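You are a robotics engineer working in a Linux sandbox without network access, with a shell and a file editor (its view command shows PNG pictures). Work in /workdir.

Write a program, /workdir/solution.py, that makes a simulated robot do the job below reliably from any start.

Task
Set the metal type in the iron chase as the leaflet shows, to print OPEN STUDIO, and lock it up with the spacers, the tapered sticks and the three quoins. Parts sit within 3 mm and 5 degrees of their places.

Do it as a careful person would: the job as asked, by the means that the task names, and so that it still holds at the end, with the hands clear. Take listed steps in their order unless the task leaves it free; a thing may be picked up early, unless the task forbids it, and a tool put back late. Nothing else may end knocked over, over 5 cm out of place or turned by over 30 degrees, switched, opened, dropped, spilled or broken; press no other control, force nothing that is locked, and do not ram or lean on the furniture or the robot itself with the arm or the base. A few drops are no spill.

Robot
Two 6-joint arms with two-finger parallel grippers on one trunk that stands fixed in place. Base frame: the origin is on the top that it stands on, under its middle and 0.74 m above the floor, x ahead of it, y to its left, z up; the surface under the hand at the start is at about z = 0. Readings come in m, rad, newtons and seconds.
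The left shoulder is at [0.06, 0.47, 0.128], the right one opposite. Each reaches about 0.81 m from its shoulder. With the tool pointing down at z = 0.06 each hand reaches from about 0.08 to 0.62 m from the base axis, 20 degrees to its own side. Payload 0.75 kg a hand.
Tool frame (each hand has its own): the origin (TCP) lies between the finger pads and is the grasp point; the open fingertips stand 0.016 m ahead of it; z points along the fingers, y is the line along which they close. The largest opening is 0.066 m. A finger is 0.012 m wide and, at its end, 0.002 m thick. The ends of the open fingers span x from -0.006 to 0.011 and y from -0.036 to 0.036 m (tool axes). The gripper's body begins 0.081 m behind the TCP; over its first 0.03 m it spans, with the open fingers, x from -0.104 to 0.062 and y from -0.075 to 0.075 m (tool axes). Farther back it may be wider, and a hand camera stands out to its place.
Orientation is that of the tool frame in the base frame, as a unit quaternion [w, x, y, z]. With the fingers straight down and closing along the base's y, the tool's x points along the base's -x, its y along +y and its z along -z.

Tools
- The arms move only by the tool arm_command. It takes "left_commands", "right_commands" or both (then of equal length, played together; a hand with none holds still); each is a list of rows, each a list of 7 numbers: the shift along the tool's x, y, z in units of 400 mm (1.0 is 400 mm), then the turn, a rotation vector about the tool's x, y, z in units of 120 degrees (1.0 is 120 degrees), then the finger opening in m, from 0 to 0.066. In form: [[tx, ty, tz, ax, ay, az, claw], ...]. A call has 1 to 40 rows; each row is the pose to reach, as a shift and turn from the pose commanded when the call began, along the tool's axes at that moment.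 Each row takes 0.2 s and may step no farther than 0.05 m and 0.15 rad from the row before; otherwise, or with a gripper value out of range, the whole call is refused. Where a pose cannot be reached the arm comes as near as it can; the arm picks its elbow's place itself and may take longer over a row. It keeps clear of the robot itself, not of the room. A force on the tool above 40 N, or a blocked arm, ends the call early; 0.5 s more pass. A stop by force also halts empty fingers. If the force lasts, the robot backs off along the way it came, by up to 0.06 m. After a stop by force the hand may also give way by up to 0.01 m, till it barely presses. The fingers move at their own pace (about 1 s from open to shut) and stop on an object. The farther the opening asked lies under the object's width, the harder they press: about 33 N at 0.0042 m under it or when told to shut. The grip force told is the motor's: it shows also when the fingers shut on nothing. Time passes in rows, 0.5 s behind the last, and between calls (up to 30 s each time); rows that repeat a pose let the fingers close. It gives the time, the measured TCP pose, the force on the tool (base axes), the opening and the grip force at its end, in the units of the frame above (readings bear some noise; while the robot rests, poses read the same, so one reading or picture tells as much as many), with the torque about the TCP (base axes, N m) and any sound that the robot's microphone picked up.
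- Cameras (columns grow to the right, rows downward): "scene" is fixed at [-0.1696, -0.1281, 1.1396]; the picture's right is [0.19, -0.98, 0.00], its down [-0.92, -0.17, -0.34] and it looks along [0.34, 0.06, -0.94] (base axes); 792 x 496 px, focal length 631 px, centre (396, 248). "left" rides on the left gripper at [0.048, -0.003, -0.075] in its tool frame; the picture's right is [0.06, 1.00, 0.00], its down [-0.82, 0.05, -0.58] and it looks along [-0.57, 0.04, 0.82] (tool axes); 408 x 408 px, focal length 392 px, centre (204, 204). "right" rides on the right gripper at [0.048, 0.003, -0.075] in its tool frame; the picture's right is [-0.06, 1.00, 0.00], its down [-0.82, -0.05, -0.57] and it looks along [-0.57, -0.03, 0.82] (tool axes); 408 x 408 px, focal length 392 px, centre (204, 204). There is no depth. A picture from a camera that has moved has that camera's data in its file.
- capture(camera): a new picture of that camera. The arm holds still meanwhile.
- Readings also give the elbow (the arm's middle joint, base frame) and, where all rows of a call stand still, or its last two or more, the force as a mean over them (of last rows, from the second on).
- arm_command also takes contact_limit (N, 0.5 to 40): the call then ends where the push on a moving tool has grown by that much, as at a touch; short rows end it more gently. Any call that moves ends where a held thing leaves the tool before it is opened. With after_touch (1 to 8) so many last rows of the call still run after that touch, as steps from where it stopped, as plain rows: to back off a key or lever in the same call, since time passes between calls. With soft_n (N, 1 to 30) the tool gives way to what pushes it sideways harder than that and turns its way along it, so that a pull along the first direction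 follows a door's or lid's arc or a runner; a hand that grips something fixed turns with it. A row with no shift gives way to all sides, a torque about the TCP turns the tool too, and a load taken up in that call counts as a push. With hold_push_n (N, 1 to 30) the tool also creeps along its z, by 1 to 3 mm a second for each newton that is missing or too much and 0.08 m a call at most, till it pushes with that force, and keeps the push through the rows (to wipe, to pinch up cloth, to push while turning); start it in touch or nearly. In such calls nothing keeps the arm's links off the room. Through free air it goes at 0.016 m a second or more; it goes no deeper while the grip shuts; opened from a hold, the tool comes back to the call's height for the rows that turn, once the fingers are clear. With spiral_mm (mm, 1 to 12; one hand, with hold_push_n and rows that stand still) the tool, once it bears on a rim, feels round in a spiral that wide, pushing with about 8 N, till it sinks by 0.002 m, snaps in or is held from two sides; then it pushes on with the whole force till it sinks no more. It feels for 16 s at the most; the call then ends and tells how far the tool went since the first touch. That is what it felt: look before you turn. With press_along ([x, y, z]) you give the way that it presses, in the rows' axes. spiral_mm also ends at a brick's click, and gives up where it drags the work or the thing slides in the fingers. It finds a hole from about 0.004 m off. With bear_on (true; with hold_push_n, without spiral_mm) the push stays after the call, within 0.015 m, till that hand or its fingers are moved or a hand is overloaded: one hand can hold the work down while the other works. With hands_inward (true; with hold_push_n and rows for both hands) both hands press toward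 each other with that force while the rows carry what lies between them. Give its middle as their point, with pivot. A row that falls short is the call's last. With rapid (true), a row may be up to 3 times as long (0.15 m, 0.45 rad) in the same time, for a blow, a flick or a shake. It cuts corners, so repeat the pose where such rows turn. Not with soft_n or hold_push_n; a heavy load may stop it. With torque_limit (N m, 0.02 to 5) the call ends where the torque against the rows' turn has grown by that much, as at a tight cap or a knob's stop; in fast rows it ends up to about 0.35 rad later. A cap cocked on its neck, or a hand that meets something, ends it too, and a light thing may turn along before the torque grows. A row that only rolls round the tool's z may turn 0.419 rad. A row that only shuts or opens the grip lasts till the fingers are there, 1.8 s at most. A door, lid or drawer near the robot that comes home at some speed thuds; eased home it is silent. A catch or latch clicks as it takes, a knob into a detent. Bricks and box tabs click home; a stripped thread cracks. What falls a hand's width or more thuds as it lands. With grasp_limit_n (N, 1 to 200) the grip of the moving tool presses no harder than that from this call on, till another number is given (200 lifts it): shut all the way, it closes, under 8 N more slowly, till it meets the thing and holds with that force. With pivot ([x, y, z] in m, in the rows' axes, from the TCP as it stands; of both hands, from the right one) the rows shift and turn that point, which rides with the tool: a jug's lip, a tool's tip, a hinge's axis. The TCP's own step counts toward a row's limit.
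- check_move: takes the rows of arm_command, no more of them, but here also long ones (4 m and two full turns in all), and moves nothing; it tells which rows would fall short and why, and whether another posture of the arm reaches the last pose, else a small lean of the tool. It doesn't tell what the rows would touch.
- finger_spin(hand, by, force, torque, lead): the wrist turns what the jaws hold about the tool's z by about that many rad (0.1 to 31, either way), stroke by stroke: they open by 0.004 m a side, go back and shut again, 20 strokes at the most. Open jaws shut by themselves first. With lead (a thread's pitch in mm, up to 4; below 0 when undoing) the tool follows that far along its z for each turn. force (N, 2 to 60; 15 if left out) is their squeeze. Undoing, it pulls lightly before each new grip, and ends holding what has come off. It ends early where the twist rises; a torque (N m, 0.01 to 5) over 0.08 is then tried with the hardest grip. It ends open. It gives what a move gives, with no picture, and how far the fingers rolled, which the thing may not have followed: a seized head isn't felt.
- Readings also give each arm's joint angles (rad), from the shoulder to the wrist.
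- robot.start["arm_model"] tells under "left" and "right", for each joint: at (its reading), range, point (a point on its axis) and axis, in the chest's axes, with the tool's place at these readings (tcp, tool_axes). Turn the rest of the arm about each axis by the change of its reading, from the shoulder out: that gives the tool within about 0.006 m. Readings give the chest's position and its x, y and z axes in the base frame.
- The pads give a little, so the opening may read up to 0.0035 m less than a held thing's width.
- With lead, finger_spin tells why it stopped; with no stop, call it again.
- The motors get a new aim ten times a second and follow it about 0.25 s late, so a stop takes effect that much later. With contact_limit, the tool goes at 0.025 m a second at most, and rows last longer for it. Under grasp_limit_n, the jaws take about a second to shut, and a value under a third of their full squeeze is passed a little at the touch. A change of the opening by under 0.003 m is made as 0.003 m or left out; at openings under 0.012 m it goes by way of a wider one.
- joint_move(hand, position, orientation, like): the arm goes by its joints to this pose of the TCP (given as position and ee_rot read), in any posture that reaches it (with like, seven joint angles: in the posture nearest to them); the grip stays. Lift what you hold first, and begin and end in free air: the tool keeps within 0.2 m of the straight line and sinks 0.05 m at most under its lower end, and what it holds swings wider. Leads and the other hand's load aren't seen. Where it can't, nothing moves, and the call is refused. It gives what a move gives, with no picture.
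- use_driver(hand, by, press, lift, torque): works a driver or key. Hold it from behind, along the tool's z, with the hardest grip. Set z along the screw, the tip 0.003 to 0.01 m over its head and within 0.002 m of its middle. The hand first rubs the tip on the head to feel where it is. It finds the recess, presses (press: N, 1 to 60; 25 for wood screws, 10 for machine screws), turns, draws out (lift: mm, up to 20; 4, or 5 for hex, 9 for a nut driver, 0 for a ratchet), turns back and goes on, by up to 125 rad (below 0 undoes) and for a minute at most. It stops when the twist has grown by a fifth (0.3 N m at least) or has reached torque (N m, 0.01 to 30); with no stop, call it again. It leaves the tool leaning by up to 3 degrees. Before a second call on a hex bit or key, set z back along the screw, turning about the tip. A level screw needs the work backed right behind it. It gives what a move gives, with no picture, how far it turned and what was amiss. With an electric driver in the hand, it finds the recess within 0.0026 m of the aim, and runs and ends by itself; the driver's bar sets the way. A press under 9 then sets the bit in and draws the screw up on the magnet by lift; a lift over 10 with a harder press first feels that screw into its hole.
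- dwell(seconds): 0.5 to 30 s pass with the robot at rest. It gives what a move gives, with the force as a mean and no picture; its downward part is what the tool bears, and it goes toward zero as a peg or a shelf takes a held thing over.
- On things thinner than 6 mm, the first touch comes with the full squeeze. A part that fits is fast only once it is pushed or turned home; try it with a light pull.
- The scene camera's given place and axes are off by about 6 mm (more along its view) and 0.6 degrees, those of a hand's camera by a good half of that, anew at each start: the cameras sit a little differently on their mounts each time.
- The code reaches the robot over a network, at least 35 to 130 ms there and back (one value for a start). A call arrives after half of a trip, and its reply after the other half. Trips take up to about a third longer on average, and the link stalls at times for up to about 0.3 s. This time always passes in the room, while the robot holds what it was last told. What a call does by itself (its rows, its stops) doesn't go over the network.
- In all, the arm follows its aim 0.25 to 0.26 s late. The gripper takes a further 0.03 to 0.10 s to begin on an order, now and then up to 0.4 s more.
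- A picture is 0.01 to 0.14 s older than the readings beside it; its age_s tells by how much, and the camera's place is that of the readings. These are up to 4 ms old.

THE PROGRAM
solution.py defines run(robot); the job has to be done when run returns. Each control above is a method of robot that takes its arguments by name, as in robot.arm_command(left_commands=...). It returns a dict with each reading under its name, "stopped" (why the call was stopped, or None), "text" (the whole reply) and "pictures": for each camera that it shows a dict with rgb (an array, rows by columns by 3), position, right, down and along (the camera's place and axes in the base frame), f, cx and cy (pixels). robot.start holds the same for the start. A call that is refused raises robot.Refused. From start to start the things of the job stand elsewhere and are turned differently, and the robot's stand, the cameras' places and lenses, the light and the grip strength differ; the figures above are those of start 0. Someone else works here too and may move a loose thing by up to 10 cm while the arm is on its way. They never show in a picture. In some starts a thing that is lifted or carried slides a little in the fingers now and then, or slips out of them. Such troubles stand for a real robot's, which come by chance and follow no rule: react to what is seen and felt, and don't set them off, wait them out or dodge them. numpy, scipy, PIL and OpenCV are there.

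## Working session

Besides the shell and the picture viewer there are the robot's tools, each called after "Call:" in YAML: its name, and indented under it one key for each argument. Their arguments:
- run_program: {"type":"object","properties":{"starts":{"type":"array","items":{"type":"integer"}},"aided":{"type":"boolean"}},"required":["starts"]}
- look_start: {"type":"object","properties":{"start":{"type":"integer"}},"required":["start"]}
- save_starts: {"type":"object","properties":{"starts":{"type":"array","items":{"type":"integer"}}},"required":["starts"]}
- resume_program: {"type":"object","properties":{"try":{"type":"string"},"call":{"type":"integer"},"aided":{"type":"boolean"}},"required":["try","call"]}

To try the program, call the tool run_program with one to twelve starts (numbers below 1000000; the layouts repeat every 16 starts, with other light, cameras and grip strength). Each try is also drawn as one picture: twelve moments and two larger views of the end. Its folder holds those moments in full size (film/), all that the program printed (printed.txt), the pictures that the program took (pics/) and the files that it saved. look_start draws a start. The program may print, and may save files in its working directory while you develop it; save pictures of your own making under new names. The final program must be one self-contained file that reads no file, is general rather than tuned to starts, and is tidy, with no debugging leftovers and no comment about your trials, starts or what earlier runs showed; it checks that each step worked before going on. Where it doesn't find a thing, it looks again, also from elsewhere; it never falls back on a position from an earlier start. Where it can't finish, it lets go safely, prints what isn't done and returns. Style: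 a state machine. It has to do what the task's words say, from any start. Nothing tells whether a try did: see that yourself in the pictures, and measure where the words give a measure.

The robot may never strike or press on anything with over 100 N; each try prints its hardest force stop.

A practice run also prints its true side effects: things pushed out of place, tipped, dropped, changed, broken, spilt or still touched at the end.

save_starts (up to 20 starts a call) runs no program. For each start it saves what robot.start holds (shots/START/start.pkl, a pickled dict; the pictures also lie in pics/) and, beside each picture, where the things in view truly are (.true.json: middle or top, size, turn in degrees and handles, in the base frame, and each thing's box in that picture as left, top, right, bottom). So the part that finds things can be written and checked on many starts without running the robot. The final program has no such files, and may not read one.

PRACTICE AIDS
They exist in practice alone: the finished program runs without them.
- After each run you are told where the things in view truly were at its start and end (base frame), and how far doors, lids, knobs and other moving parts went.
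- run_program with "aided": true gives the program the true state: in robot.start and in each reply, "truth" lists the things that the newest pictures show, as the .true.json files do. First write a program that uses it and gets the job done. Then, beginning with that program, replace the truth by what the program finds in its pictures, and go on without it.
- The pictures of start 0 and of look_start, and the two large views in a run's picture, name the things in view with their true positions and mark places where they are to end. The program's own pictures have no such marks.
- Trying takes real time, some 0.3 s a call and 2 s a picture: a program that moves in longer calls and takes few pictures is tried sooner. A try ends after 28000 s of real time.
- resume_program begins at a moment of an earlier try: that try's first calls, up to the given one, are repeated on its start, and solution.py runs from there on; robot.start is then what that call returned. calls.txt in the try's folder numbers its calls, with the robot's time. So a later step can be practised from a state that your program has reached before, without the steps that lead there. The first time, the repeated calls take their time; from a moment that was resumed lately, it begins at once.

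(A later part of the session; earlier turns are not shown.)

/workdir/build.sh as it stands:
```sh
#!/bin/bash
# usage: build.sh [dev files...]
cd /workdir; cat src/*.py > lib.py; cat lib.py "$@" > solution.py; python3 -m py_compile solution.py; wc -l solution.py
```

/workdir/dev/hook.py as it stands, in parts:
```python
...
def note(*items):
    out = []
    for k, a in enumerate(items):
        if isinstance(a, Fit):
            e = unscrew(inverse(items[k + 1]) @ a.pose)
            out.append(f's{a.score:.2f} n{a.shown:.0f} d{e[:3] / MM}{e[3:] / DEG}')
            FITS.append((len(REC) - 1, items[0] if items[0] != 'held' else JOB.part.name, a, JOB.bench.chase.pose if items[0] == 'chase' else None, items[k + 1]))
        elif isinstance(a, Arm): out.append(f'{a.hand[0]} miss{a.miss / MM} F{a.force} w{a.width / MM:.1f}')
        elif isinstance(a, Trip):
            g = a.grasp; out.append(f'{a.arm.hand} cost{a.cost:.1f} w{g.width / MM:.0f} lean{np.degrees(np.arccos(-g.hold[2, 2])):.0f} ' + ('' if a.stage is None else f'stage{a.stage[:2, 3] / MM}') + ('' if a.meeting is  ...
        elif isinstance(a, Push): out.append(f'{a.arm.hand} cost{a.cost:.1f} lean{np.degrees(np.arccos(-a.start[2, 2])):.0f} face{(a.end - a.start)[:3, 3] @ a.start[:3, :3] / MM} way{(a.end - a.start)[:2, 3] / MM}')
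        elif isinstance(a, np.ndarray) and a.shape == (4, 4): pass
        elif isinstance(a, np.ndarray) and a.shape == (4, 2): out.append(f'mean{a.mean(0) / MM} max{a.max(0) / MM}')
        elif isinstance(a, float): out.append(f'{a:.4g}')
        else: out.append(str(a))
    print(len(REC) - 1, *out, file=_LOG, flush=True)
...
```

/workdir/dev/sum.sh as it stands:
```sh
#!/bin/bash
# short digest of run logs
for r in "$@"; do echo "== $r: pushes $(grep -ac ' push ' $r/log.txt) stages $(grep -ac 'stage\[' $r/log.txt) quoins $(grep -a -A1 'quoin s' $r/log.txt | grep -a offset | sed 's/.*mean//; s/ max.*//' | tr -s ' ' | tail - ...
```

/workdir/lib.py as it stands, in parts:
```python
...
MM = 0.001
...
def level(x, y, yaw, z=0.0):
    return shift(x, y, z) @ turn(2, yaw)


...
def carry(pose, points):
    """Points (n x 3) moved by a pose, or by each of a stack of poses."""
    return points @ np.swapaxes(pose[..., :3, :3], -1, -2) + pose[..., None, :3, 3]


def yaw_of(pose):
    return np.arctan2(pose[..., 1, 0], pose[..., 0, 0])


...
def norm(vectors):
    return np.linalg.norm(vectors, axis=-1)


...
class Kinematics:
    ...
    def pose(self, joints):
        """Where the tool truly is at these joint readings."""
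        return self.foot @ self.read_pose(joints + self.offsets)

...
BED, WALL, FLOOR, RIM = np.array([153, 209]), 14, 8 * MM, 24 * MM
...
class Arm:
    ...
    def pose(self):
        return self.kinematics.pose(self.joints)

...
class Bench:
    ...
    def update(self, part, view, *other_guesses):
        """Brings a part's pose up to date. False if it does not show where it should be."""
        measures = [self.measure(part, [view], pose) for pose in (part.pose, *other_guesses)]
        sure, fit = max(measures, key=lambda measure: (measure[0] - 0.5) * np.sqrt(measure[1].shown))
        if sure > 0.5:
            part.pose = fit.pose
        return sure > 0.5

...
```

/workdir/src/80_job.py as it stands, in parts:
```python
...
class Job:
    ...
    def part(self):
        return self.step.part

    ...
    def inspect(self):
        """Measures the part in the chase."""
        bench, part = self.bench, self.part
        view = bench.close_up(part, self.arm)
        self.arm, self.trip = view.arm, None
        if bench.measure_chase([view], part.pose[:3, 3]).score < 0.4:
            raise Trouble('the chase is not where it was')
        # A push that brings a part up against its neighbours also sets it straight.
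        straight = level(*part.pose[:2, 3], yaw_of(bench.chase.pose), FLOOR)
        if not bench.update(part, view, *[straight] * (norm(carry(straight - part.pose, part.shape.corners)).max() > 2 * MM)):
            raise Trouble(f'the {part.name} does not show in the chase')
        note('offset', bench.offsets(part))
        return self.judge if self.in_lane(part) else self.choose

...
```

Call:
run_program:
  starts: [2,6,8,9,11,12]

```text
start 2: the program crashed; ended at 166 s after 84 calls; force stops 0; side effects: none; picture: runs/022_start2/film.png
truly, at the start (base frame, m): iron chase middle [0.353, -0.05, 0.012], turned -80.0 degrees; short spacer bar middle [0.205, -0.313, 0.008], turned 32.0 degrees; long spacer bar middle [0.334, -0.294, 0.008], turned -94.0 degrees; star block middle [0.329, 0.277, 0.012], turned 105.0 degrees; letter n block middle [0.348, 0.137, 0.012], turned 62.0 degrees; letter e block middle [0.129, 0.313, 0.012], turned -137.0 degrees; letter p block middle [0.185, -0.133, 0.012], turned -175.0 degrees; letter o block middle [0.223, 0.143, 0.012], turned -67.0 degrees; star block middle [0.429, 0.271, 0.012], turned 90.0 degrees; letter o block middle [0.151, 0.219, 0.012], turned -127.0 degrees; letter i block middle [0.1, 0.008, 0.012], turned -165.0 degrees; letter d block middle [0.296, 0.343, 0.012], turned 125.0 degrees; letter u block middle [0.457, 0.337, 0.012], turned 14.0 degrees; letter t block middle [0.401, 0.46, 0.012], turned 153.0 degrees; letter s block middle [0.349, 0.215, 0.012], turned 35.0 degrees; thin spacer strip middle [0.507, -0.22, 0.008], turned 7.0 degrees
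truly, at the end (base frame, m): iron chase middle [0.353, -0.05, 0.012], turned -80.0 degrees; short spacer bar middle [0.36, 0.041, 0.016], turned 99.0 degrees; long spacer bar middle [0.334, -0.294, 0.008], turned -94.0 degrees; star block middle [0.329, 0.277, 0.012], turned 105.0 degrees; letter n block middle [0.348, 0.137, 0.012], turned 62.0 degrees; letter e block middle [0.129, 0.313, 0.012], turned -137.0 degrees; letter p block middle [0.185, -0.133, 0.012], turned -175.0 degrees; letter o block middle [0.223, 0.143, 0.012], turned -67.0 degrees; star block middle [0.429, 0.271, 0.012], turned 90.0 degrees; letter o block middle [0.151, 0.219, 0.012], turned -127.0 degrees; letter i block middle [0.1, 0.008, 0.012], turned -165.0 degrees; letter d block middle [0.296, 0.343, 0.012], turned 125.0 degrees; letter u block middle [0.457, 0.337, 0.012], turned 14.0 degrees; letter t block middle [0.401, 0.46, 0.012], turned 153.0 degrees; letter s block middle [0.349, 0.215, 0.012], turned 35.0 degrees; thin spacer strip middle [0.507, -0.22, 0.008], turned 7.0 degrees
real 125 s, cpu 28 s, done 0
Traceback (most recent call last):
  File "solution.py", line 2481, in run
    try: (globals().get('experiment') or _run)(_Rec(robot))
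         ~~~~~~~~~~~~~~~~~~~~~~~~~~~~~~~~~~~~~^^^^^^^^^^^^^
  File "solution.py", line 2407, in run
    job.run(job.choose)
    ~~~~~~~^^^^^^^^^^^^
  File "solution.py", line 2081, in run
    state = state()
  File "solution.py", line 2297, in inspect
    if not bench.update(part, view, *[straight] * (norm(carry(straight - part.pose, part.shape.corners)).max() > 2 * MM)):
                                     ~~~~~~~~~~~^~~~~~~~~~~~~~~~~~~~~~~~~~~~~~~~~~~~~~~~~~~~~~~~~~~~~~~~~~~~~~~~~~~~~~~~
TypeError: can't multiply sequence by non-int of type 'numpy.bool'

start 6: the program crashed; ended at 156 s after 86 calls; force stops 0; side effects: none; picture: runs/022_start6/film.png
truly, at the start (base frame, m): iron chase middle [0.28, -0.005, 0.012], turned -91.0 degrees; short spacer bar middle [0.141, -0.256, 0.008], turned -90.0 degrees; long spacer bar middle [0.339, -0.206, 0.008], turned 2.0 degrees; star block middle [0.186, 0.27, 0.012], turned -88.0 degrees; letter n block middle [0.516, 0.186, 0.012], turned -42.0 degrees; letter e block middle [0.361, 0.403, 0.012], turned 51.0 degrees; letter p block middle [0.433, 0.275, 0.012], turned -10.0 degrees; letter o block middle [0.141, -0.054, 0.012], turned -99.0 degrees; star block middle [0.198, 0.321, 0.012], turned -138.0 degrees; letter o block middle [0.067, 0.093, 0.012], turned 2.0 degrees; letter i block middle [0.115, 0.322, 0.012], turned 147.0 degrees; letter d block middle [0.349, 0.224, 0.012], turned 39.0 degrees; letter u block middle [0.231, 0.177, 0.012], turned 40.0 degrees; letter t block middle [0.453, 0.114, 0.012], turned 20.0 degrees; letter s block middle [0.275, 0.303, 0.012], turned 133.0 degrees; thin spacer strip middle [0.448, -0.195, 0.008], turned -79.0 degrees
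truly, at the end (base frame, m): iron chase middle [0.28, -0.005, 0.012], turned -91.0 degrees; short spacer bar middle [0.304, 0.078, 0.016], turned 89.0 degrees; long spacer bar middle [0.339, -0.206, 0.008], turned 2.0 degrees; star block middle [0.186, 0.27, 0.012], turned -88.0 degrees; letter n block middle [0.516, 0.186, 0.012], turned -42.0 degrees; letter e block middle [0.361, 0.403, 0.012], turned 51.0 degrees; letter p block middle [0.433, 0.275, 0.012], turned -10.0 degrees; letter o block middle [0.141, -0.054, 0.012], turned -99.0 degrees; star block middle [0.198, 0.321, 0.012], turned -138.0 degrees; letter o block middle [0.067, 0.093, 0.012], turned 2.0 degrees; letter i block middle [0.115, 0.322, 0.012], turned 147.0 degrees; letter d block middle [0.349, 0.224, 0.012], turned 39.0 degrees; letter u block middle [0.231, 0.177, 0.012], turned 40.0 degrees; letter t block middle [0.453, 0.114, 0.012], turned 20.0 degrees; letter s block middle [0.275, 0.303, 0.012], turned 133.0 degrees; thin spacer strip middle [0.448, -0.195, 0.008], turned -79.0 degrees
real 119 s, cpu 27 s, done 0
Traceback (most recent call last):
  File "solution.py", line 2481, in run
    try: (globals().get('experiment') or _run)(_Rec(robot))
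         ~~~~~~~~~~~~~~~~~~~~~~~~~~~~~~~~~~~~~^^^^^^^^^^^^^
  File "solution.py", line 2407, in run
    job.run(job.choose)
    ~~~~~~~^^^^^^^^^^^^
  File "solution.py", line 2081, in run
    state = state()
  File "solution.py", line 2297, in inspect
    if not bench.update(part, view, *[straight] * (norm(carry(straight - part.pose, part.shape.corners)).max() > 2 * MM)):
                                     ~~~~~~~~~~~^~~~~~~~~~~~~~~~~~~~~~~~~~~~~~~~~~~~~~~~~~~~~~~~~~~~~~~~~~~~~~~~~~~~~~~~
TypeError: can't multiply sequence by non-int of type 'numpy.bool'

start 8: the program crashed; ended at 160 s after 89 calls; force stops 0; side effects: none; picture: runs/022_start8/film.png
truly, at the start (base frame, m): iron chase middle [0.293, -0.05, 0.012], turned -89.0 degrees; short spacer bar middle [0.11, -0.085, 0.008], turned 37.0 degrees; long spacer bar middle [0.423, -0.37, 0.008], turned 133.0 degrees; star block middle [0.488, 0.346, 0.012], turned 56.0 degrees; letter n block middle [0.252, 0.282, 0.012], turned -160.0 degrees; letter e block middle [0.173, 0.363, 0.012], turned -39.0 degrees; letter p block middle [0.304, 0.211, 0.012], turned -139.0 degrees; letter o block middle [0.131, 0.117, 0.012], turned -85.0 degrees; star block middle [0.375, 0.113, 0.012], turned -24.0 degrees; letter o block middle [0.24, 0.134, 0.012], turned 18.0 degrees; letter i block middle [0.413, 0.193, 0.012], turned 162.0 degrees; letter d block middle [0.429, -0.044, 0.012], turned 180.0 degrees; letter u block middle [0.536, 0.173, 0.012], turned -123.0 degrees; letter t block middle [0.049, 0.204, 0.012], turned 1.0 degrees; letter s block middle [0.472, 0.162, 0.012], turned 154.0 degrees; thin spacer strip middle [0.214, -0.24, 0.008], turned 163.0 degrees
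truly, at the end (base frame, m): iron chase middle [0.293, -0.05, 0.012], turned -89.0 degrees; short spacer bar middle [0.312, 0.036, 0.016], turned 90.0 degrees; long spacer bar middle [0.423, -0.37, 0.008], turned 133.0 degrees; star block middle [0.488, 0.346, 0.012], turned 56.0 degrees; letter n block middle [0.252, 0.282, 0.012], turned -160.0 degrees; letter e block middle [0.173, 0.363, 0.012], turned -39.0 degrees; letter p block middle [0.304, 0.211, 0.012], turned -139.0 degrees; letter o block middle [0.131, 0.117, 0.012], turned -85.0 degrees; star block middle [0.375, 0.113, 0.012], turned -24.0 degrees; letter o block middle [0.24, 0.134, 0.012], turned 18.0 degrees; letter i block middle [0.413, 0.193, 0.012], turned 162.0 degrees; letter d block middle [0.429, -0.044, 0.012], turned 180.0 degrees; letter u block middle [0.536, 0.173, 0.012], turned -123.0 degrees; letter t block middle [0.049, 0.204, 0.012], turned 1.0 degrees; letter s block middle [0.472, 0.162, 0.012], turned 154.0 degrees; thin spacer strip middle [0.214, -0.24, 0.008], turned 163.0 degrees
real 116 s, cpu 27 s, done 0
Traceback (most recent call last):
  File "solution.py", line 2481, in run
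    try: (globals().get('experiment') or _run)(_Rec(robot))
         ~~~~~~~~~~~~~~~~~~~~~~~~~~~~~~~~~~~~~^^^^^^^^^^^^^
  File "solution.py", line 2407, in run
    job.run(job.choose)
    ~~~~~~~^^^^^^^^^^^^
  File "solution.py", line 2081, in run
    state = state()
  File "solution.py", line 2297, in inspect
    if not bench.update(part, view, *[straight] * (norm(carry(straight - part.pose, part.shape.corners)).max() > 2 * MM)):
                                     ~~~~~~~~~~~^~~~~~~~~~~~~~~~~~~~~~~~~~~~~~~~~~~~~~~~~~~~~~~~~~~~~~~~~~~~~~~~~~~~~~~~
TypeError: can't multiply sequence by non-int of type 'numpy.bool'

start 9: the program crashed; ended at 164 s after 89 calls; force stops 0; side effects: none; picture: runs/022_start9/film.png
truly, at the start (base frame, m): iron chase middle [0.232, -0.071, 0.012], turned -5.0 degrees; short spacer bar middle [0.396, -0.362, 0.008], turned 178.0 degrees; long spacer bar middle [0.09, -0.269, 0.008], turned 96.0 degrees; star block middle [0.391, 0.178, 0.012], turned -146.0 degrees; letter n block middle [0.142, 0.093, 0.012], turned -158.0 degrees; letter e block middle [0.305, 0.292, 0.012], turned -50.0 degrees; letter p block middle [0.438, 0.341, 0.012], turned -92.0 degrees; letter o block middle [0.223, 0.383, 0.012], turned 98.0 degrees; star block middle [0.087, 0.141, 0.012], turned -21.0 degrees; letter o block middle [0.279, 0.225, 0.012], turned 88.0 degrees; letter i block middle [0.456, 0.11, 0.012], turned 40.0 degrees; letter d block middle [0.225, 0.121, 0.012], turned 134.0 degrees; letter u block middle [0.333, 0.396, 0.012], turned 60.0 degrees; letter t block middle [0.32, 0.147, 0.012], turned -50.0 degrees; letter s block middle [0.457, 0.224, 0.012], turned -107.0 degrees; thin spacer strip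 middle [0.203, -0.243, 0.008], turned -143.0 degrees
truly, at the end (base frame, m): iron chase middle [0.232, -0.071, 0.012], turned -5.0 degrees; short spacer bar middle [0.148, -0.041, 0.016], turned -5.0 degrees; long spacer bar middle [0.09, -0.269, 0.008], turned 96.0 degrees; star block middle [0.391, 0.178, 0.012], turned -146.0 degrees; letter n block middle [0.142, 0.093, 0.012], turned -158.0 degrees; letter e block middle [0.305, 0.292, 0.012], turned -50.0 degrees; letter p block middle [0.438, 0.341, 0.012], turned -92.0 degrees; letter o block middle [0.223, 0.383, 0.012], turned 98.0 degrees; star block middle [0.087, 0.141, 0.012], turned -21.0 degrees; letter o block middle [0.279, 0.225, 0.012], turned 88.0 degrees; letter i block middle [0.456, 0.11, 0.012], turned 40.0 degrees; letter d block middle [0.225, 0.121, 0.012], turned 134.0 degrees; letter u block middle [0.333, 0.396, 0.012], turned 60.0 degrees; letter t block middle [0.32, 0.147, 0.012], turned -50.0 degrees; letter s block middle [0.457, 0.224, 0.012], turned -107.0 degrees; thin spacer strip middle [0.203, -0.243, 0.008], turned -143.0 degrees
real 123 s, cpu 28 s, done 0
Traceback (most recent call last):
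  File "solution.py", line 2481, in run
    try: (globals().get('experiment') or _run)(_Rec(robot))
         ~~~~~~~~~~~~~~~~~~~~~~~~~~~~~~~~~~~~~^^^^^^^^^^^^^
  File "solution.py", line 2407, in run
    job.run(job.choose)
    ~~~~~~~^^^^^^^^^^^^
  File "solution.py", line 2081, in run
    state = state()
  File "solution.py", line 2297, in inspect
    if not bench.update(part, view, *[straight] * (norm(carry(straight - part.pose, part.shape.corners)).max() > 2 * MM)):
                                     ~~~~~~~~~~~^~~~~~~~~~~~~~~~~~~~~~~~~~~~~~~~~~~~~~~~~~~~~~~~~~~~~~~~~~~~~~~~~~~~~~~~
TypeError: can't multiply sequence by non-int of type 'numpy.bool'

start 11: the program crashed; ended at 278 s after 154 calls; force stops 0; side effects: none; picture: runs/022_start11/film.png
truly, at the start (base frame, m): iron chase middle [0.203, -0.047, 0.012], turned 67.0 degrees; short spacer bar middle [0.241, -0.409, 0.008], turned -141.0 degrees; long spacer bar middle [0.502, -0.375, 0.008], turned 72.0 degrees; star block middle [0.083, 0.136, 0.012], turned 2.0 degrees; letter n block middle [0.38, 0.396, 0.012], turned -30.0 degrees; letter e block middle [0.251, 0.303, 0.012], turned 125.0 degrees; letter p block middle [0.387, 0.157, 0.012], turned 46.0 degrees; letter o block middle [0.304, 0.152, 0.012], turned -176.0 degrees; star block middle [0.044, 0.297, 0.012], turned 64.0 degrees; letter o block middle [0.142, 0.167, 0.012], turned -168.0 degrees; letter i block middle [0.223, 0.156, 0.012], turned -54.0 degrees; letter d block middle [0.464, 0.126, 0.012], turned 159.0 degrees; letter u block middle [0.361, 0.227, 0.012], turned 54.0 degrees; letter t block middle [0.401, 0.091, 0.012], turned 136.0 degrees; letter s block middle [0.159, 0.323, 0.012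], turned -157.0 degrees; thin spacer strip middle [0.179, -0.278, 0.008], turned -123.0 degrees
truly, at the end (base frame, m): iron chase middle [0.203, -0.047, 0.012], turned 67.0 degrees; short spacer bar middle [0.149, -0.117, 0.016], turned 67.0 degrees; long spacer bar middle [0.502, -0.375, 0.008], turned 72.0 degrees; star block middle [0.083, 0.136, 0.012], turned 2.0 degrees; letter n block middle [0.38, 0.396, 0.012], turned -30.0 degrees; letter e block middle [0.251, 0.303, 0.012], turned 125.0 degrees; letter p block middle [0.387, 0.157, 0.012], turned 46.0 degrees; letter o block middle [0.304, 0.152, 0.012], turned -176.0 degrees; star block middle [0.044, 0.297, 0.012], turned 64.0 degrees; letter o block middle [0.142, 0.167, 0.012], turned -168.0 degrees; letter i block middle [0.223, 0.156, 0.012], turned -54.0 degrees; letter d block middle [0.464, 0.126, 0.012], turned 159.0 degrees; letter u block middle [0.361, 0.227, 0.012], turned 54.0 degrees; letter t block middle [0.401, 0.091, 0.012], turned 136.0 degrees; letter s block middle [0.159, 0.323, 0.012], turned -157.0 degrees; thin spacer strip middle [0.179, -0.278, 0.008], turned -123.0 degrees
real 173 s, cpu 43 s, done 0
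Traceback (most recent call last):
  File "solution.py", line 2481, in run
    try: (globals().get('experiment') or _run)(_Rec(robot))
         ~~~~~~~~~~~~~~~~~~~~~~~~~~~~~~~~~~~~~^^^^^^^^^^^^^
  File "solution.py", line 2407, in run
    job.run(job.choose)
    ~~~~~~~^^^^^^^^^^^^
  File "solution.py", line 2081, in run
    state = state()
  File "solution.py", line 2297, in inspect
    if not bench.update(part, view, *[straight] * (norm(carry(straight - part.pose, part.shape.corners)).max() > 2 * MM)):
                                     ~~~~~~~~~~~^~~~~~~~~~~~~~~~~~~~~~~~~~~~~~~~~~~~~~~~~~~~~~~~~~~~~~~~~~~~~~~~~~~~~~~~
TypeError: can't multiply sequence by non-int of type 'numpy.bool'

start 12: the program crashed; ended at 157 s after 85 calls; force stops 0; side effects: none; picture: runs/022_start12/film.png
truly, at the start (base frame, m): iron chase middle [0.284, -0.003, 0.012], turned -90.0 degrees; short spacer bar middle [0.365, -0.207, 0.008], turned -94.0 degrees; long spacer bar middle [0.093, -0.18, 0.008], turned -162.0 degrees; star block middle [0.419, 0.365, 0.012], turned 10.0 degrees; letter n block middle [0.076, 0.106, 0.012], turned -118.0 degrees; letter e block middle [0.282, 0.172, 0.012], turned -134.0 degrees; letter p block middle [0.363, 0.231, 0.012], turned -64.0 degrees; letter o block middle [0.193, 0.174, 0.012], turned -35.0 degrees; star block middle [0.482, 0.248, 0.012], turned 49.0 degrees; letter o block middle [0.276, 0.292, 0.012], turned -146.0 degrees; letter i block middle [0.203, 0.328, 0.012], turned -37.0 degrees; letter d block middle [0.417, 0.041, 0.012], turned 45.0 degrees; letter u block middle [0.155, -0.07, 0.012], turned -88.0 degrees; letter t block middle [0.435, 0.169, 0.012], turned 55.0 degrees; thin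 spacer strip middle [0.232, -0.264, 0.008], turned 6.0 degrees; long tapered stick middle [0.25, -0.329, 0.008], turned -4.0 degrees
truly, at the end (base frame, m): iron chase middle [0.284, -0.003, 0.012], turned -90.0 degrees; short spacer bar middle [0.307, 0.082, 0.016], turned -90.0 degrees; long spacer bar middle [0.093, -0.18, 0.008], turned -162.0 degrees; star block middle [0.419, 0.365, 0.012], turned 10.0 degrees; letter n block middle [0.076, 0.106, 0.012], turned -118.0 degrees; letter e block middle [0.282, 0.172, 0.012], turned -134.0 degrees; letter p block middle [0.363, 0.231, 0.012], turned -64.0 degrees; letter o block middle [0.193, 0.174, 0.012], turned -35.0 degrees; star block middle [0.482, 0.248, 0.012], turned 49.0 degrees; letter o block middle [0.276, 0.292, 0.012], turned -146.0 degrees; letter i block middle [0.203, 0.328, 0.012], turned -37.0 degrees; letter d block middle [0.417, 0.041, 0.012], turned 45.0 degrees; letter u block middle [0.155, -0.07, 0.012], turned -88.0 degrees; letter t block middle [0.435, 0.169, 0.012], turned 55.0 degrees; letter s block middle [0.259, 0.401, 0.012], turned -7.0 degrees; thin spacer strip middle [0.232, -0.264, 0.008], turned 6.0 degrees
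real 117 s, cpu 27 s, done 0
Traceback (most recent call last):
  File "solution.py", line 2481, in run
    try: (globals().get('experiment') or _run)(_Rec(robot))
         ~~~~~~~~~~~~~~~~~~~~~~~~~~~~~~~~~~~~~^^^^^^^^^^^^^
  File "solution.py", line 2407, in run
    job.run(job.choose)
    ~~~~~~~^^^^^^^^^^^^
  File "solution.py", line 2081, in run
    state = state()
  File "solution.py", line 2297, in inspect
    if not bench.update(part, view, *[straight] * (norm(carry(straight - part.pose, part.shape.corners)).max() > 2 * MM)):
                                     ~~~~~~~~~~~^~~~~~~~~~~~~~~~~~~~~~~~~~~~~~~~~~~~~~~~~~~~~~~~~~~~~~~~~~~~~~~~~~~~~~~~
TypeError: can't multiply sequence by non-int of type 'numpy.bool'
```

```bash
cd /workdir; python3 - <<'E'
p='src/80_job.py'; s=open(p).read()
s=s.replace("""        straight = level(*part.pose[:2, 3], yaw_of(bench.chase.pose), FLOOR)
        if not bench.update(part, view, *[straight] * (norm(carry(straight - part.pose, part.shape.corners)).max() > 2 * MM)):
""","""        if not bench.update(part, view, level(*part.pose[:2, 3], yaw_of(bench.chase.pose), FLOOR)):
""")
open(p,'w').write(s)
E
./build.sh dev/hook.py; rm -rf runs/022_*
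```

```text
2485 solution.py
```

Call:
run_program:
  starts: [2,6,8,9,11,12]

```text
start 2: the program ran to its end; ended at 1500 s after 884 calls; force stops 0; side effects: none; picture: runs/023_start2/film.png
truly, at the start (base frame, m): iron chase middle [0.353, -0.05, 0.012], turned -80.0 degrees; short spacer bar middle [0.205, -0.313, 0.008], turned 32.0 degrees; long spacer bar middle [0.334, -0.294, 0.008], turned -94.0 degrees; star block middle [0.329, 0.277, 0.012], turned 105.0 degrees; letter n block middle [0.348, 0.137, 0.012], turned 62.0 degrees; letter e block middle [0.129, 0.313, 0.012], turned -137.0 degrees; letter p block middle [0.185, -0.133, 0.012], turned -175.0 degrees; letter o block middle [0.223, 0.143, 0.012], turned -67.0 degrees; star block middle [0.429, 0.271, 0.012], turned 90.0 degrees; letter o block middle [0.151, 0.219, 0.012], turned -127.0 degrees; letter i block middle [0.1, 0.008, 0.012], turned -165.0 degrees; letter d block middle [0.296, 0.343, 0.012], turned 125.0 degrees; letter u block middle [0.457, 0.337, 0.012], turned 14.0 degrees; letter t block middle [0.401, 0.46, 0.012], turned 153.0 degrees; letter s block middle [0.349, 0.215, 0.012], turned 35.0 degrees; thin spacer strip middle [0.507, -0.22, 0.008], turned 7.0 degrees
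truly, at the end (base frame, m): iron chase middle [0.353, -0.049, 0.012], turned -80.0 degrees; short spacer bar middle [0.358, 0.049, 0.016], turned 100.0 degrees; long spacer bar middle [0.417, -0.025, 0.016], turned -80.0 degrees; star block middle [0.377, 0.033, 0.02], turned -80.0 degrees; letter n block middle [0.382, 0.007, 0.02], turned 100.0 degrees; letter e block middle [0.386, -0.019, 0.02], turned -80.0 degrees; letter p block middle [0.39, -0.042, 0.02], turned -80.0 degrees; letter o block middle [0.329, 0.02, 0.02], turned 100.0 degrees; star block middle [0.399, -0.094, 0.02], turned 100.0 degrees; letter o block middle [0.395, -0.069, 0.02], turned -80.0 degrees; letter i block middle [0.332, -0.001, 0.02], turned 100.0 degrees; letter d block middle [0.336, -0.022, 0.02], turned -80.0 degrees; letter u block middle [0.341, -0.049, 0.02], turned -80.0 degrees; letter t block middle [0.345, -0.076, 0.02], turned -80.0 degrees; letter s block middle [0.35, -0.101, 0.02], turned -80.0 degrees; thin spacer strip middle [0.364, -0.035, 0.016], turned 100.0 degrees
solution.py:2438: RuntimeWarning: invalid value encountered in arccos
  g = a.grasp; out.append(f'{a.arm.hand} cost{a.cost:.1f} w{g.width / MM:.0f} lean{np.degrees(np.arccos(-g.hold[2, 2])):.0f} ' + ('' if a.stage is None else f'stage{a.stage[:2, 3] / MM}') + ('' if a.meeting is None else f'MEET{a.meeting[:3, 3] / MM} take w{a.take_over.width / MM:.0f} angle{np.degrees(np.arccos(g.hold[:3, 2] @ a.take_over.hold[:3, 2])):.0f} gap{hands_gap(g, a.take_over) / MM:.1f}'))
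Trouble: the right hand was stopped on its way: stopped in row 16 (right hand): the held thing left the tool; the commanded pose is now the measured one.
The forme is set and locked up.
real 641 s, cpu 113 s, done 20

start 6: the program ran to its end; ended at 1320 s after 838 calls; force stops 0; side effects: none; picture: runs/023_start6/film.png
truly, at the start (base frame, m): iron chase middle [0.28, -0.005, 0.012], turned -91.0 degrees; short spacer bar middle [0.141, -0.256, 0.008], turned -90.0 degrees; long spacer bar middle [0.339, -0.206, 0.008], turned 2.0 degrees; star block middle [0.186, 0.27, 0.012], turned -88.0 degrees; letter n block middle [0.516, 0.186, 0.012], turned -42.0 degrees; letter e block middle [0.361, 0.403, 0.012], turned 51.0 degrees; letter p block middle [0.433, 0.275, 0.012], turned -10.0 degrees; letter o block middle [0.141, -0.054, 0.012], turned -99.0 degrees; star block middle [0.198, 0.321, 0.012], turned -138.0 degrees; letter o block middle [0.067, 0.093, 0.012], turned 2.0 degrees; letter i block middle [0.115, 0.322, 0.012], turned 147.0 degrees; letter d block middle [0.349, 0.224, 0.012], turned 39.0 degrees; letter u block middle [0.231, 0.177, 0.012], turned 40.0 degrees; letter t block middle [0.453, 0.114, 0.012], turned 20.0 degrees; letter s block middle [0.275, 0.303, 0.012], turned 133.0 degrees; thin spacer strip middle [0.448, -0.195, 0.008], turned -79.0 degrees
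truly, at the end (base frame, m): iron chase middle [0.28, -0.005, 0.012], turned -91.0 degrees; short spacer bar middle [0.304, 0.091, 0.016], turned 89.0 degrees; long spacer bar middle [0.348, 0.007, 0.016], turned 89.0 degrees; star block middle [0.318, -0.057, 0.02], turned -91.0 degrees; letter n block middle [0.32, 0.045, 0.02], turned -91.0 degrees; letter e block middle [0.319, 0.019, 0.02], turned -91.0 degrees; letter p block middle [0.319, -0.005, 0.02], turned -91.0 degrees; letter o block middle [0.318, -0.032, 0.02], turned -91.0 degrees; star block middle [0.32, 0.071, 0.02], turned -91.0 degrees; letter o block middle [0.27, 0.069, 0.02], turned 89.0 degrees; letter i block middle [0.27, 0.047, 0.02], turned 89.0 degrees; letter d block middle [0.269, 0.026, 0.02], turned -91.0 degrees; letter u block middle [0.269, -0.002, 0.02], turned -91.0 degrees; letter t block middle [0.268, -0.029, 0.02], turned -91.0 degrees; letter s block middle [0.268, -0.054, 0.02], turned -91.0 degrees; thin spacer strip middle [0.294, 0.008, 0.016], turned -91.0 degrees
Trouble: the right hand was stopped as it rose: stopped in row 5 (right hand): the held thing left the tool; the commanded pose is now the measured one.
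Trouble: the long spacer is not where it was.
Trouble: the left hand was stopped as it rose: stopped in row 5 (left hand): the held thing left the tool; the commanded pose is now the measured one.
solution.py:2438: RuntimeWarning: invalid value encountered in arccos
  g = a.grasp; out.append(f'{a.arm.hand} cost{a.cost:.1f} w{g.width / MM:.0f} lean{np.degrees(np.arccos(-g.hold[2, 2])):.0f} ' + ('' if a.stage is None else f'stage{a.stage[:2, 3] / MM}') + ('' if a.meeting is None else f'MEET{a.meeting[:3, 3] / MM} take w{a.take_over.width / MM:.0f} angle{np.degrees(np.arccos(g.hold[:3, 2] @ a.take_over.hold[:3, 2])):.0f} gap{hands_gap(g, a.take_over) / MM:.1f}'))
The forme is set and locked up.
real 577 s, cpu 94 s, done 20

start 8: the program ran to its end; ended at 1318 s after 793 calls; force stops 0; side effects: none; picture: runs/023_start8/film.png
truly, at the start (base frame, m): iron chase middle [0.293, -0.05, 0.012], turned -89.0 degrees; short spacer bar middle [0.11, -0.085, 0.008], turned 37.0 degrees; long spacer bar middle [0.423, -0.37, 0.008], turned 133.0 degrees; star block middle [0.488, 0.346, 0.012], turned 56.0 degrees; letter n block middle [0.252, 0.282, 0.012], turned -160.0 degrees; letter e block middle [0.173, 0.363, 0.012], turned -39.0 degrees; letter p block middle [0.304, 0.211, 0.012], turned -139.0 degrees; letter o block middle [0.131, 0.117, 0.012], turned -85.0 degrees; star block middle [0.375, 0.113, 0.012], turned -24.0 degrees; letter o block middle [0.24, 0.134, 0.012], turned 18.0 degrees; letter i block middle [0.413, 0.193, 0.012], turned 162.0 degrees; letter d block middle [0.429, -0.044, 0.012], turned 180.0 degrees; letter u block middle [0.536, 0.173, 0.012], turned -123.0 degrees; letter t block middle [0.049, 0.204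, 0.012], turned 1.0 degrees; letter s block middle [0.472, 0.162, 0.012], turned 154.0 degrees; thin spacer strip middle [0.214, -0.24, 0.008], turned 163.0 degrees
truly, at the end (base frame, m): iron chase middle [0.293, -0.05, 0.012], turned -89.0 degrees; short spacer bar middle [0.314, 0.046, 0.016], turned 91.0 degrees; long spacer bar middle [0.361, -0.036, 0.016], turned -89.0 degrees; star block middle [0.332, -0.101, 0.02], turned 91.0 degrees; letter n block middle [0.331, 0.001, 0.02], turned -89.0 degrees; letter e block middle [0.331, -0.025, 0.02], turned -89.0 degrees; letter p block middle [0.331, -0.049, 0.02], turned -89.0 degrees; letter o block middle [0.28, 0.023, 0.02], turned 91.0 degrees; star block middle [0.33, 0.027, 0.02], turned 91.0 degrees; letter o block middle [0.332, -0.076, 0.02], turned 91.0 degrees; letter i block middle [0.28, 0.001, 0.02], turned -89.0 degrees; letter d block middle [0.281, -0.02, 0.02], turned -89.0 degrees; letter u block middle [0.281, -0.048, 0.02], turned -89.0 degrees; letter t block middle [0.282, -0.075, 0.02], turned -89.0 degrees; letter s block middle [0.282, -0.1, 0.02], turned -89.0 degrees; thin spacer strip middle [0.306, -0.037, 0.016], turned -89.0 degrees
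solution.py:2438: RuntimeWarning: invalid value encountered in arccos
  g = a.grasp; out.append(f'{a.arm.hand} cost{a.cost:.1f} w{g.width / MM:.0f} lean{np.degrees(np.arccos(-g.hold[2, 2])):.0f} ' + ('' if a.stage is None else f'stage{a.stage[:2, 3] / MM}') + ('' if a.meeting is None else f'MEET{a.meeting[:3, 3] / MM} take w{a.take_over.width / MM:.0f} angle{np.degrees(np.arccos(g.hold[:3, 2] @ a.take_over.hold[:3, 2])):.0f} gap{hands_gap(g, a.take_over) / MM:.1f}'))
The forme is set and locked up.
real 582 s, cpu 89 s, done 20

start 9: the program ran to its end; ended at 1349 s after 817 calls; force stops 0; side effects: none; picture: runs/023_start9/film.png
truly, at the start (base frame, m): iron chase middle [0.232, -0.071, 0.012], turned -5.0 degrees; short spacer bar middle [0.396, -0.362, 0.008], turned 178.0 degrees; long spacer bar middle [0.09, -0.269, 0.008], turned 96.0 degrees; star block middle [0.391, 0.178, 0.012], turned -146.0 degrees; letter n block middle [0.142, 0.093, 0.012], turned -158.0 degrees; letter e block middle [0.305, 0.292, 0.012], turned -50.0 degrees; letter p block middle [0.438, 0.341, 0.012], turned -92.0 degrees; letter o block middle [0.223, 0.383, 0.012], turned 98.0 degrees; star block middle [0.087, 0.141, 0.012], turned -21.0 degrees; letter o block middle [0.279, 0.225, 0.012], turned 88.0 degrees; letter i block middle [0.456, 0.11, 0.012], turned 40.0 degrees; letter d block middle [0.225, 0.121, 0.012], turned 134.0 degrees; letter u block middle [0.333, 0.396, 0.012], turned 60.0 degrees; letter t block middle [0.32, 0.147, 0.012], turned -50.0 degrees; letter s block middle [0.457, 0.224, 0.012], turned -107.0 degrees; thin spacer strip middle [0.203, -0.243, 0.008], turned -143.0 degrees
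truly, at the end (base frame, m): iron chase middle [0.232, -0.071, 0.012], turned -5.0 degrees; short spacer bar middle [0.138, -0.04, 0.016], turned -5.0 degrees; long spacer bar middle [0.225, -0.002, 0.016], turned -5.0 degrees; star block middle [0.287, -0.037, 0.02], turned -5.0 degrees; letter n block middle [0.185, -0.028, 0.02], turned 175.0 degrees; letter e block middle [0.211, -0.03, 0.02], turned -5.0 degrees; letter p block middle [0.235, -0.032, 0.02], turned -5.0 degrees; letter o block middle [0.158, -0.075, 0.02], turned -5.0 degrees; star block middle [0.159, -0.025, 0.02], turned 175.0 degrees; letter o block middle [0.261, -0.035, 0.02], turned -5.0 degrees; letter i block middle [0.18, -0.077, 0.02], turned -5.0 degrees; letter d block middle [0.201, -0.079, 0.02], turned -5.0 degrees; letter u block middle [0.228, -0.082, 0.02], turned -5.0 degrees; letter t block middle [0.255, -0.085, 0.02], turned -5.0 degrees; letter s block middle [0.28, -0.087, 0.02], turned -5.0 degrees; thin spacer strip middle [0.22, -0.056, 0.016], turned -5.0 degrees
Trouble: the O block is not where it was.
solution.py:2438: RuntimeWarning: invalid value encountered in arccos
  g = a.grasp; out.append(f'{a.arm.hand} cost{a.cost:.1f} w{g.width / MM:.0f} lean{np.degrees(np.arccos(-g.hold[2, 2])):.0f} ' + ('' if a.stage is None else f'stage{a.stage[:2, 3] / MM}') + ('' if a.meeting is None else f'MEET{a.meeting[:3, 3] / MM} take w{a.take_over.width / MM:.0f} angle{np.degrees(np.arccos(g.hold[:3, 2] @ a.take_over.hold[:3, 2])):.0f} gap{hands_gap(g, a.take_over) / MM:.1f}'))
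The forme is set and locked up.
real 595 s, cpu 89 s, done 20

start 11: the program ran to its end; ended at 1404 s after 921 calls; force stops 0; side effects: none; picture: runs/023_start11/film.png
truly, at the start (base frame, m): iron chase middle [0.203, -0.047, 0.012], turned 67.0 degrees; short spacer bar middle [0.241, -0.409, 0.008], turned -141.0 degrees; long spacer bar middle [0.502, -0.375, 0.008], turned 72.0 degrees; star block middle [0.083, 0.136, 0.012], turned 2.0 degrees; letter n block middle [0.38, 0.396, 0.012], turned -30.0 degrees; letter e block middle [0.251, 0.303, 0.012], turned 125.0 degrees; letter p block middle [0.387, 0.157, 0.012], turned 46.0 degrees; letter o block middle [0.304, 0.152, 0.012], turned -176.0 degrees; star block middle [0.044, 0.297, 0.012], turned 64.0 degrees; letter o block middle [0.142, 0.167, 0.012], turned -168.0 degrees; letter i block middle [0.223, 0.156, 0.012], turned -54.0 degrees; letter d block middle [0.464, 0.126, 0.012], turned 159.0 degrees; letter u block middle [0.361, 0.227, 0.012], turned 54.0 degrees; letter t block middle [0.401, 0.091, 0.012], turned 136.0 degrees; letter s block middle [0.159, 0.323, 0.012], turned -157.0 degrees; thin spacer strip middle [0.179, -0.278, 0.008], turned -123.0 degrees
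truly, at the end (base frame, m): iron chase middle [0.203, -0.047, 0.012], turned 67.0 degrees; short spacer bar middle [0.146, -0.128, 0.016], turned 67.0 degrees; long spacer bar middle [0.135, -0.033, 0.016], turned -113.0 degrees; star block middle [0.137, -0.103, 0.02], turned -113.0 degrees; letter n block middle [0.147, -0.079, 0.02], turned -113.0 degrees; letter e block middle [0.158, -0.055, 0.02], turned 67.0 degrees; letter p block middle [0.167, -0.033, 0.02], turned 67.0 degrees; letter o block middle [0.177, -0.008, 0.02], turned 67.0 degrees; star block middle [0.187, 0.015, 0.02], turned -113.0 degrees; letter o block middle [0.185, -0.119, 0.02], turned 67.0 degrees; letter i block middle [0.193, -0.099, 0.02], turned 67.0 degrees; letter d block middle [0.202, -0.08, 0.02], turned 67.0 degrees; letter u block middle [0.212, -0.054, 0.02], turned 67.0 degrees; letter t block middle [0.223, -0.029, 0.02], turned 67.0 degrees; letter s block middle [0.233, -0.006, 0.02], turned 67.0 degrees; thin spacer strip middle [0.185, -0.054, 0.016], turned -113.0 degrees
solution.py:2438: RuntimeWarning: invalid value encountered in arccos
  g = a.grasp; out.append(f'{a.arm.hand} cost{a.cost:.1f} w{g.width / MM:.0f} lean{np.degrees(np.arccos(-g.hold[2, 2])):.0f} ' + ('' if a.stage is None else f'stage{a.stage[:2, 3] / MM}') + ('' if a.meeting is None else f'MEET{a.meeting[:3, 3] / MM} take w{a.take_over.width / MM:.0f} angle{np.degrees(np.arccos(g.hold[:3, 2] @ a.take_over.hold[:3, 2])):.0f} gap{hands_gap(g, a.take_over) / MM:.1f}'))
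The forme is set and locked up.
real 619 s, cpu 101 s, done 20

start 12: the program ran to its end; ended at 1270 s after 739 calls; force stops 0; side effects: none; picture: runs/023_start12/film.png
truly, at the start (base frame, m): iron chase middle [0.284, -0.003, 0.012], turned -90.0 degrees; short spacer bar middle [0.365, -0.207, 0.008], turned -94.0 degrees; long spacer bar middle [0.093, -0.18, 0.008], turned -162.0 degrees; star block middle [0.419, 0.365, 0.012], turned 10.0 degrees; letter n block middle [0.076, 0.106, 0.012], turned -118.0 degrees; letter e block middle [0.282, 0.172, 0.012], turned -134.0 degrees; letter p block middle [0.363, 0.231, 0.012], turned -64.0 degrees; letter o block middle [0.193, 0.174, 0.012], turned -35.0 degrees; star block middle [0.482, 0.248, 0.012], turned 49.0 degrees; letter o block middle [0.276, 0.292, 0.012], turned -146.0 degrees; letter i block middle [0.203, 0.328, 0.012], turned -37.0 degrees; letter d block middle [0.417, 0.041, 0.012], turned 45.0 degrees; letter u block middle [0.155, -0.07, 0.012], turned -88.0 degrees; letter t block middle [0.435, 0.169, 0.012], turned 55.0 degrees; thin spacer strip middle [0.232, -0.264, 0.008], turned 6.0 degrees; long tapered stick middle [0.25, -0.329, 0.008], turned -4.0 degrees
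truly, at the end (base frame, m): iron chase middle [0.284, -0.003, 0.012], turned -90.0 degrees; short spacer bar middle [0.306, 0.093, 0.016], turned -90.0 degrees; long spacer bar middle [0.352, 0.01, 0.016], turned -90.0 degrees; star block middle [0.323, 0.074, 0.02], turned 90.0 degrees; letter n block middle [0.323, 0.048, 0.02], turned -90.0 degrees; letter e block middle [0.323, 0.021, 0.02], turned -90.0 degrees; letter p block middle [0.323, -0.002, 0.02], turned -90.0 degrees; letter o block middle [0.323, -0.029, 0.02], turned 90.0 degrees; star block middle [0.323, -0.055, 0.02], turned -90.0 degrees; letter o block middle [0.273, 0.07, 0.02], turned -90.0 degrees; letter i block middle [0.273, 0.048, 0.02], turned 90.0 degrees; letter d block middle [0.273, 0.027, 0.02], turned -90.0 degrees; letter u block middle [0.273, -0.001, 0.02], turned -90.0 degrees; letter t block middle [0.273, -0.028, 0.02], turned -90.0 degrees; letter s block middle [0.273, -0.053, 0.02], turned -90.0 degrees; thin spacer strip middle [0.298, 0.01, 0.016], turned 90.0 degrees
Trouble: the left hand was stopped on its way: stopped in row 4 (left hand): the held thing left the tool; the commanded pose is now the measured one.
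solution.py:2438: RuntimeWarning: invalid value encountered in arccos
  g = a.grasp; out.append(f'{a.arm.hand} cost{a.cost:.1f} w{g.width / MM:.0f} lean{np.degrees(np.arccos(-g.hold[2, 2])):.0f} ' + ('' if a.stage is None else f'stage{a.stage[:2, 3] / MM}') + ('' if a.meeting is None else f'MEET{a.meeting[:3, 3] / MM} take w{a.take_over.width / MM:.0f} angle{np.degrees(np.arccos(g.hold[:3, 2] @ a.take_over.hold[:3, 2])):.0f} gap{hands_gap(g, a.take_over) / MM:.1f}'))
The forme is set and locked up.
real 561 s, cpu 95 s, done 20
```

```bash
cd /workdir; cp -r src src_v2; sed -i 's/np.arccos(-g.hold\[2, 2\])/np.arccos(np.clip(-g.hold[2, 2],-1,1))/; s/np.arccos(-a.start\[2, 2\])/np.arccos(np.clip(-a.start[2, 2],-1,1))/' dev/hook.py; Q=12 dev/sum.sh runs/023_*; ls runs/023_start2 runs/023_start2/film
```

```text
== runs/023_start11: pushes 35 stages 0 quoins [-0.1 2.3][-0.6 8.2][-0.1 2.4][ 2.1 -0.5][-0.9 -0.1][-0.3 2.2][-0.2 0.8][-0.1 -0.1][-0.1 -1.1][-0.1 2.1][ 0.1 -0.1][ 0.1 -1.5]
== runs/023_start12: pushes 28 stages 0 quoins [15. -0.6][ 2.2 -0.6][-0.9 9.4][-0.9 2.1][-1. 8.3][-0.7 0.9][ 2.2 -1.2][-0.9 -0.2][-1. 2.2][-0.3 -0.7][-0.6 0.8][-0.6 -0.7]
220 EXTRA stopped in row 4 (left hand) the held thing left the tool; the commanded pose is now the measured one
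220 PRINT Trouble: the left hand was stopped on its way: stopped in row 4 (left hand): the held thing left the tool; the commanded pose is now the mea
228 locate P block [(5, 62, 0.86), (4, 20, 0.78), (4, 19, 0.78), (5, 15, 0.45), (0, 6, 0.41), (2, 3, 0.37)]
== runs/023_start2: pushes 31 stages 0 quoins [ 9.9 -0.4][ 3.5 -0.4][-0.5 28.7][-0.4 1.6][-0.7 9.3][-0.8 2.1][ 3.5 -0.3][-0.9 -0.2][-0.5 1.8][-0.8 -0.8][-0.8 2.1][-0.6 -0.6]
721 EXTRA stopped in row 16 (right hand) the held thing left the tool; the commanded pose is now the measured one
721 PRINT Trouble: the right hand was stopped on its way: stopped in row 16 (right hand): the held thing left the tool; the commanded pose is now the 
730 locate red quoin [(0, 27, 0.91), (0, 23, 0.85), (0, 18, 0.72), (2, 16, 0.71), (2, 13, 0.63), (2, 12, 0.6)]
730 plan red quoin right cost4.9 w19 lean80 MEET[340. -80. 100.] take w18 angle90 gap5.6
745 taken True r miss[-0.5  0.9  0.9] F[-6.6 -4.4 -0.5] w19.4 l miss[-1.   1.7 -1.5] F[-4.6  6.9 -0.3] w17.9 0.01764
== runs/023_start6: pushes 28 stages 0 quoins [11.5 -0.3][-0.6 -0.1][-1. 9.][-0.6 1.4][-1.3 9.8][-0.8 2.2][-0.6 -0.7][-0.6 -0.2][-0.4 1.3][-0.2 -1.2][-0.7 2.1][-0.5 -1.1]
74 EXTRA stopped in row 5 (right hand) the held thing left the tool; the commanded pose is now the measured one
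74 PRINT Trouble: the right hand was stopped as it rose: stopped in row 5 (right hand): the held thing left the tool; the commanded pose is now the me
83 locate short spacer [(5, 38, 0.89), (5, 38, 0.89), (4, 30, 0.87), (4, 30, 0.87), (2, 20, 0.69), (0, 20, 0.69)]
117 PRINT Trouble: the long spacer is not where it was.
125 locate long spacer [(5, 31, 0.83), (5, 31, 0.83), (4, 27, 0.86), (1, 27, 0.81), (4, 27, 0.86), (3, 26, 0.8)]
478 EXTRA stopped in row 5 (left hand) the held thing left the tool; the commanded pose is now the measured one
478 PRINT Trouble: the left hand was stopped as it rose: stopped in row 5 (left hand): the held thing left the tool; the commanded pose is now the mea
487 locate D block [(5, 66, 0.85), (5, 21, 0.51), (4, 8, 0.52), (4, 8, 0.52), (2, 1, 0.36), (0, -2, 0.34)]
== runs/023_start8: pushes 33 stages 0 quoins [ 2.4 -0.4][-1.4 9.2][-0.5 0.6][-1.5 9.2][-0.6 1.4][ 2.3 -0.5][ 0. -0.6][-1.6 -0.7][-0.5 0.7][-0.4 -1.2][-0.8 1.6][-0.5 -1. ]
== runs/023_start9: pushes 32 stages 0 quoins [ 0.7 -0.2][-0.8 13.4][-0.2 2.5][-0.5 8.8][-0.2 2.6][ 0.8 -0.1][-1.3 -0.1][-0.3 3.7][-0.8 -1.2][-0.3 2.4][-0.1 0.2][-0.6 -1.4]
267 PRINT Trouble: the O block is not where it was.
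275 locate O block [(5, 48, 0.83), (5, 48, 0.82), (4, 8, 0.57), (4, 8, 0.57), (2, -4, 0.3), (0, -4, 0.3)]
runs/023_start2:
calls.txt
film
film.png
log.txt
pics
printed.txt
rec.pkl
solution.py

runs/023_start2/film:
00_0s.png
01_52s.png
02_90s.png
03_174s.png
04_241s.png
05_372s.png
06_516s.png
07_747s.png
08_873s.png
09_1079s.png
10_1261s.png
11_1500s.png
```

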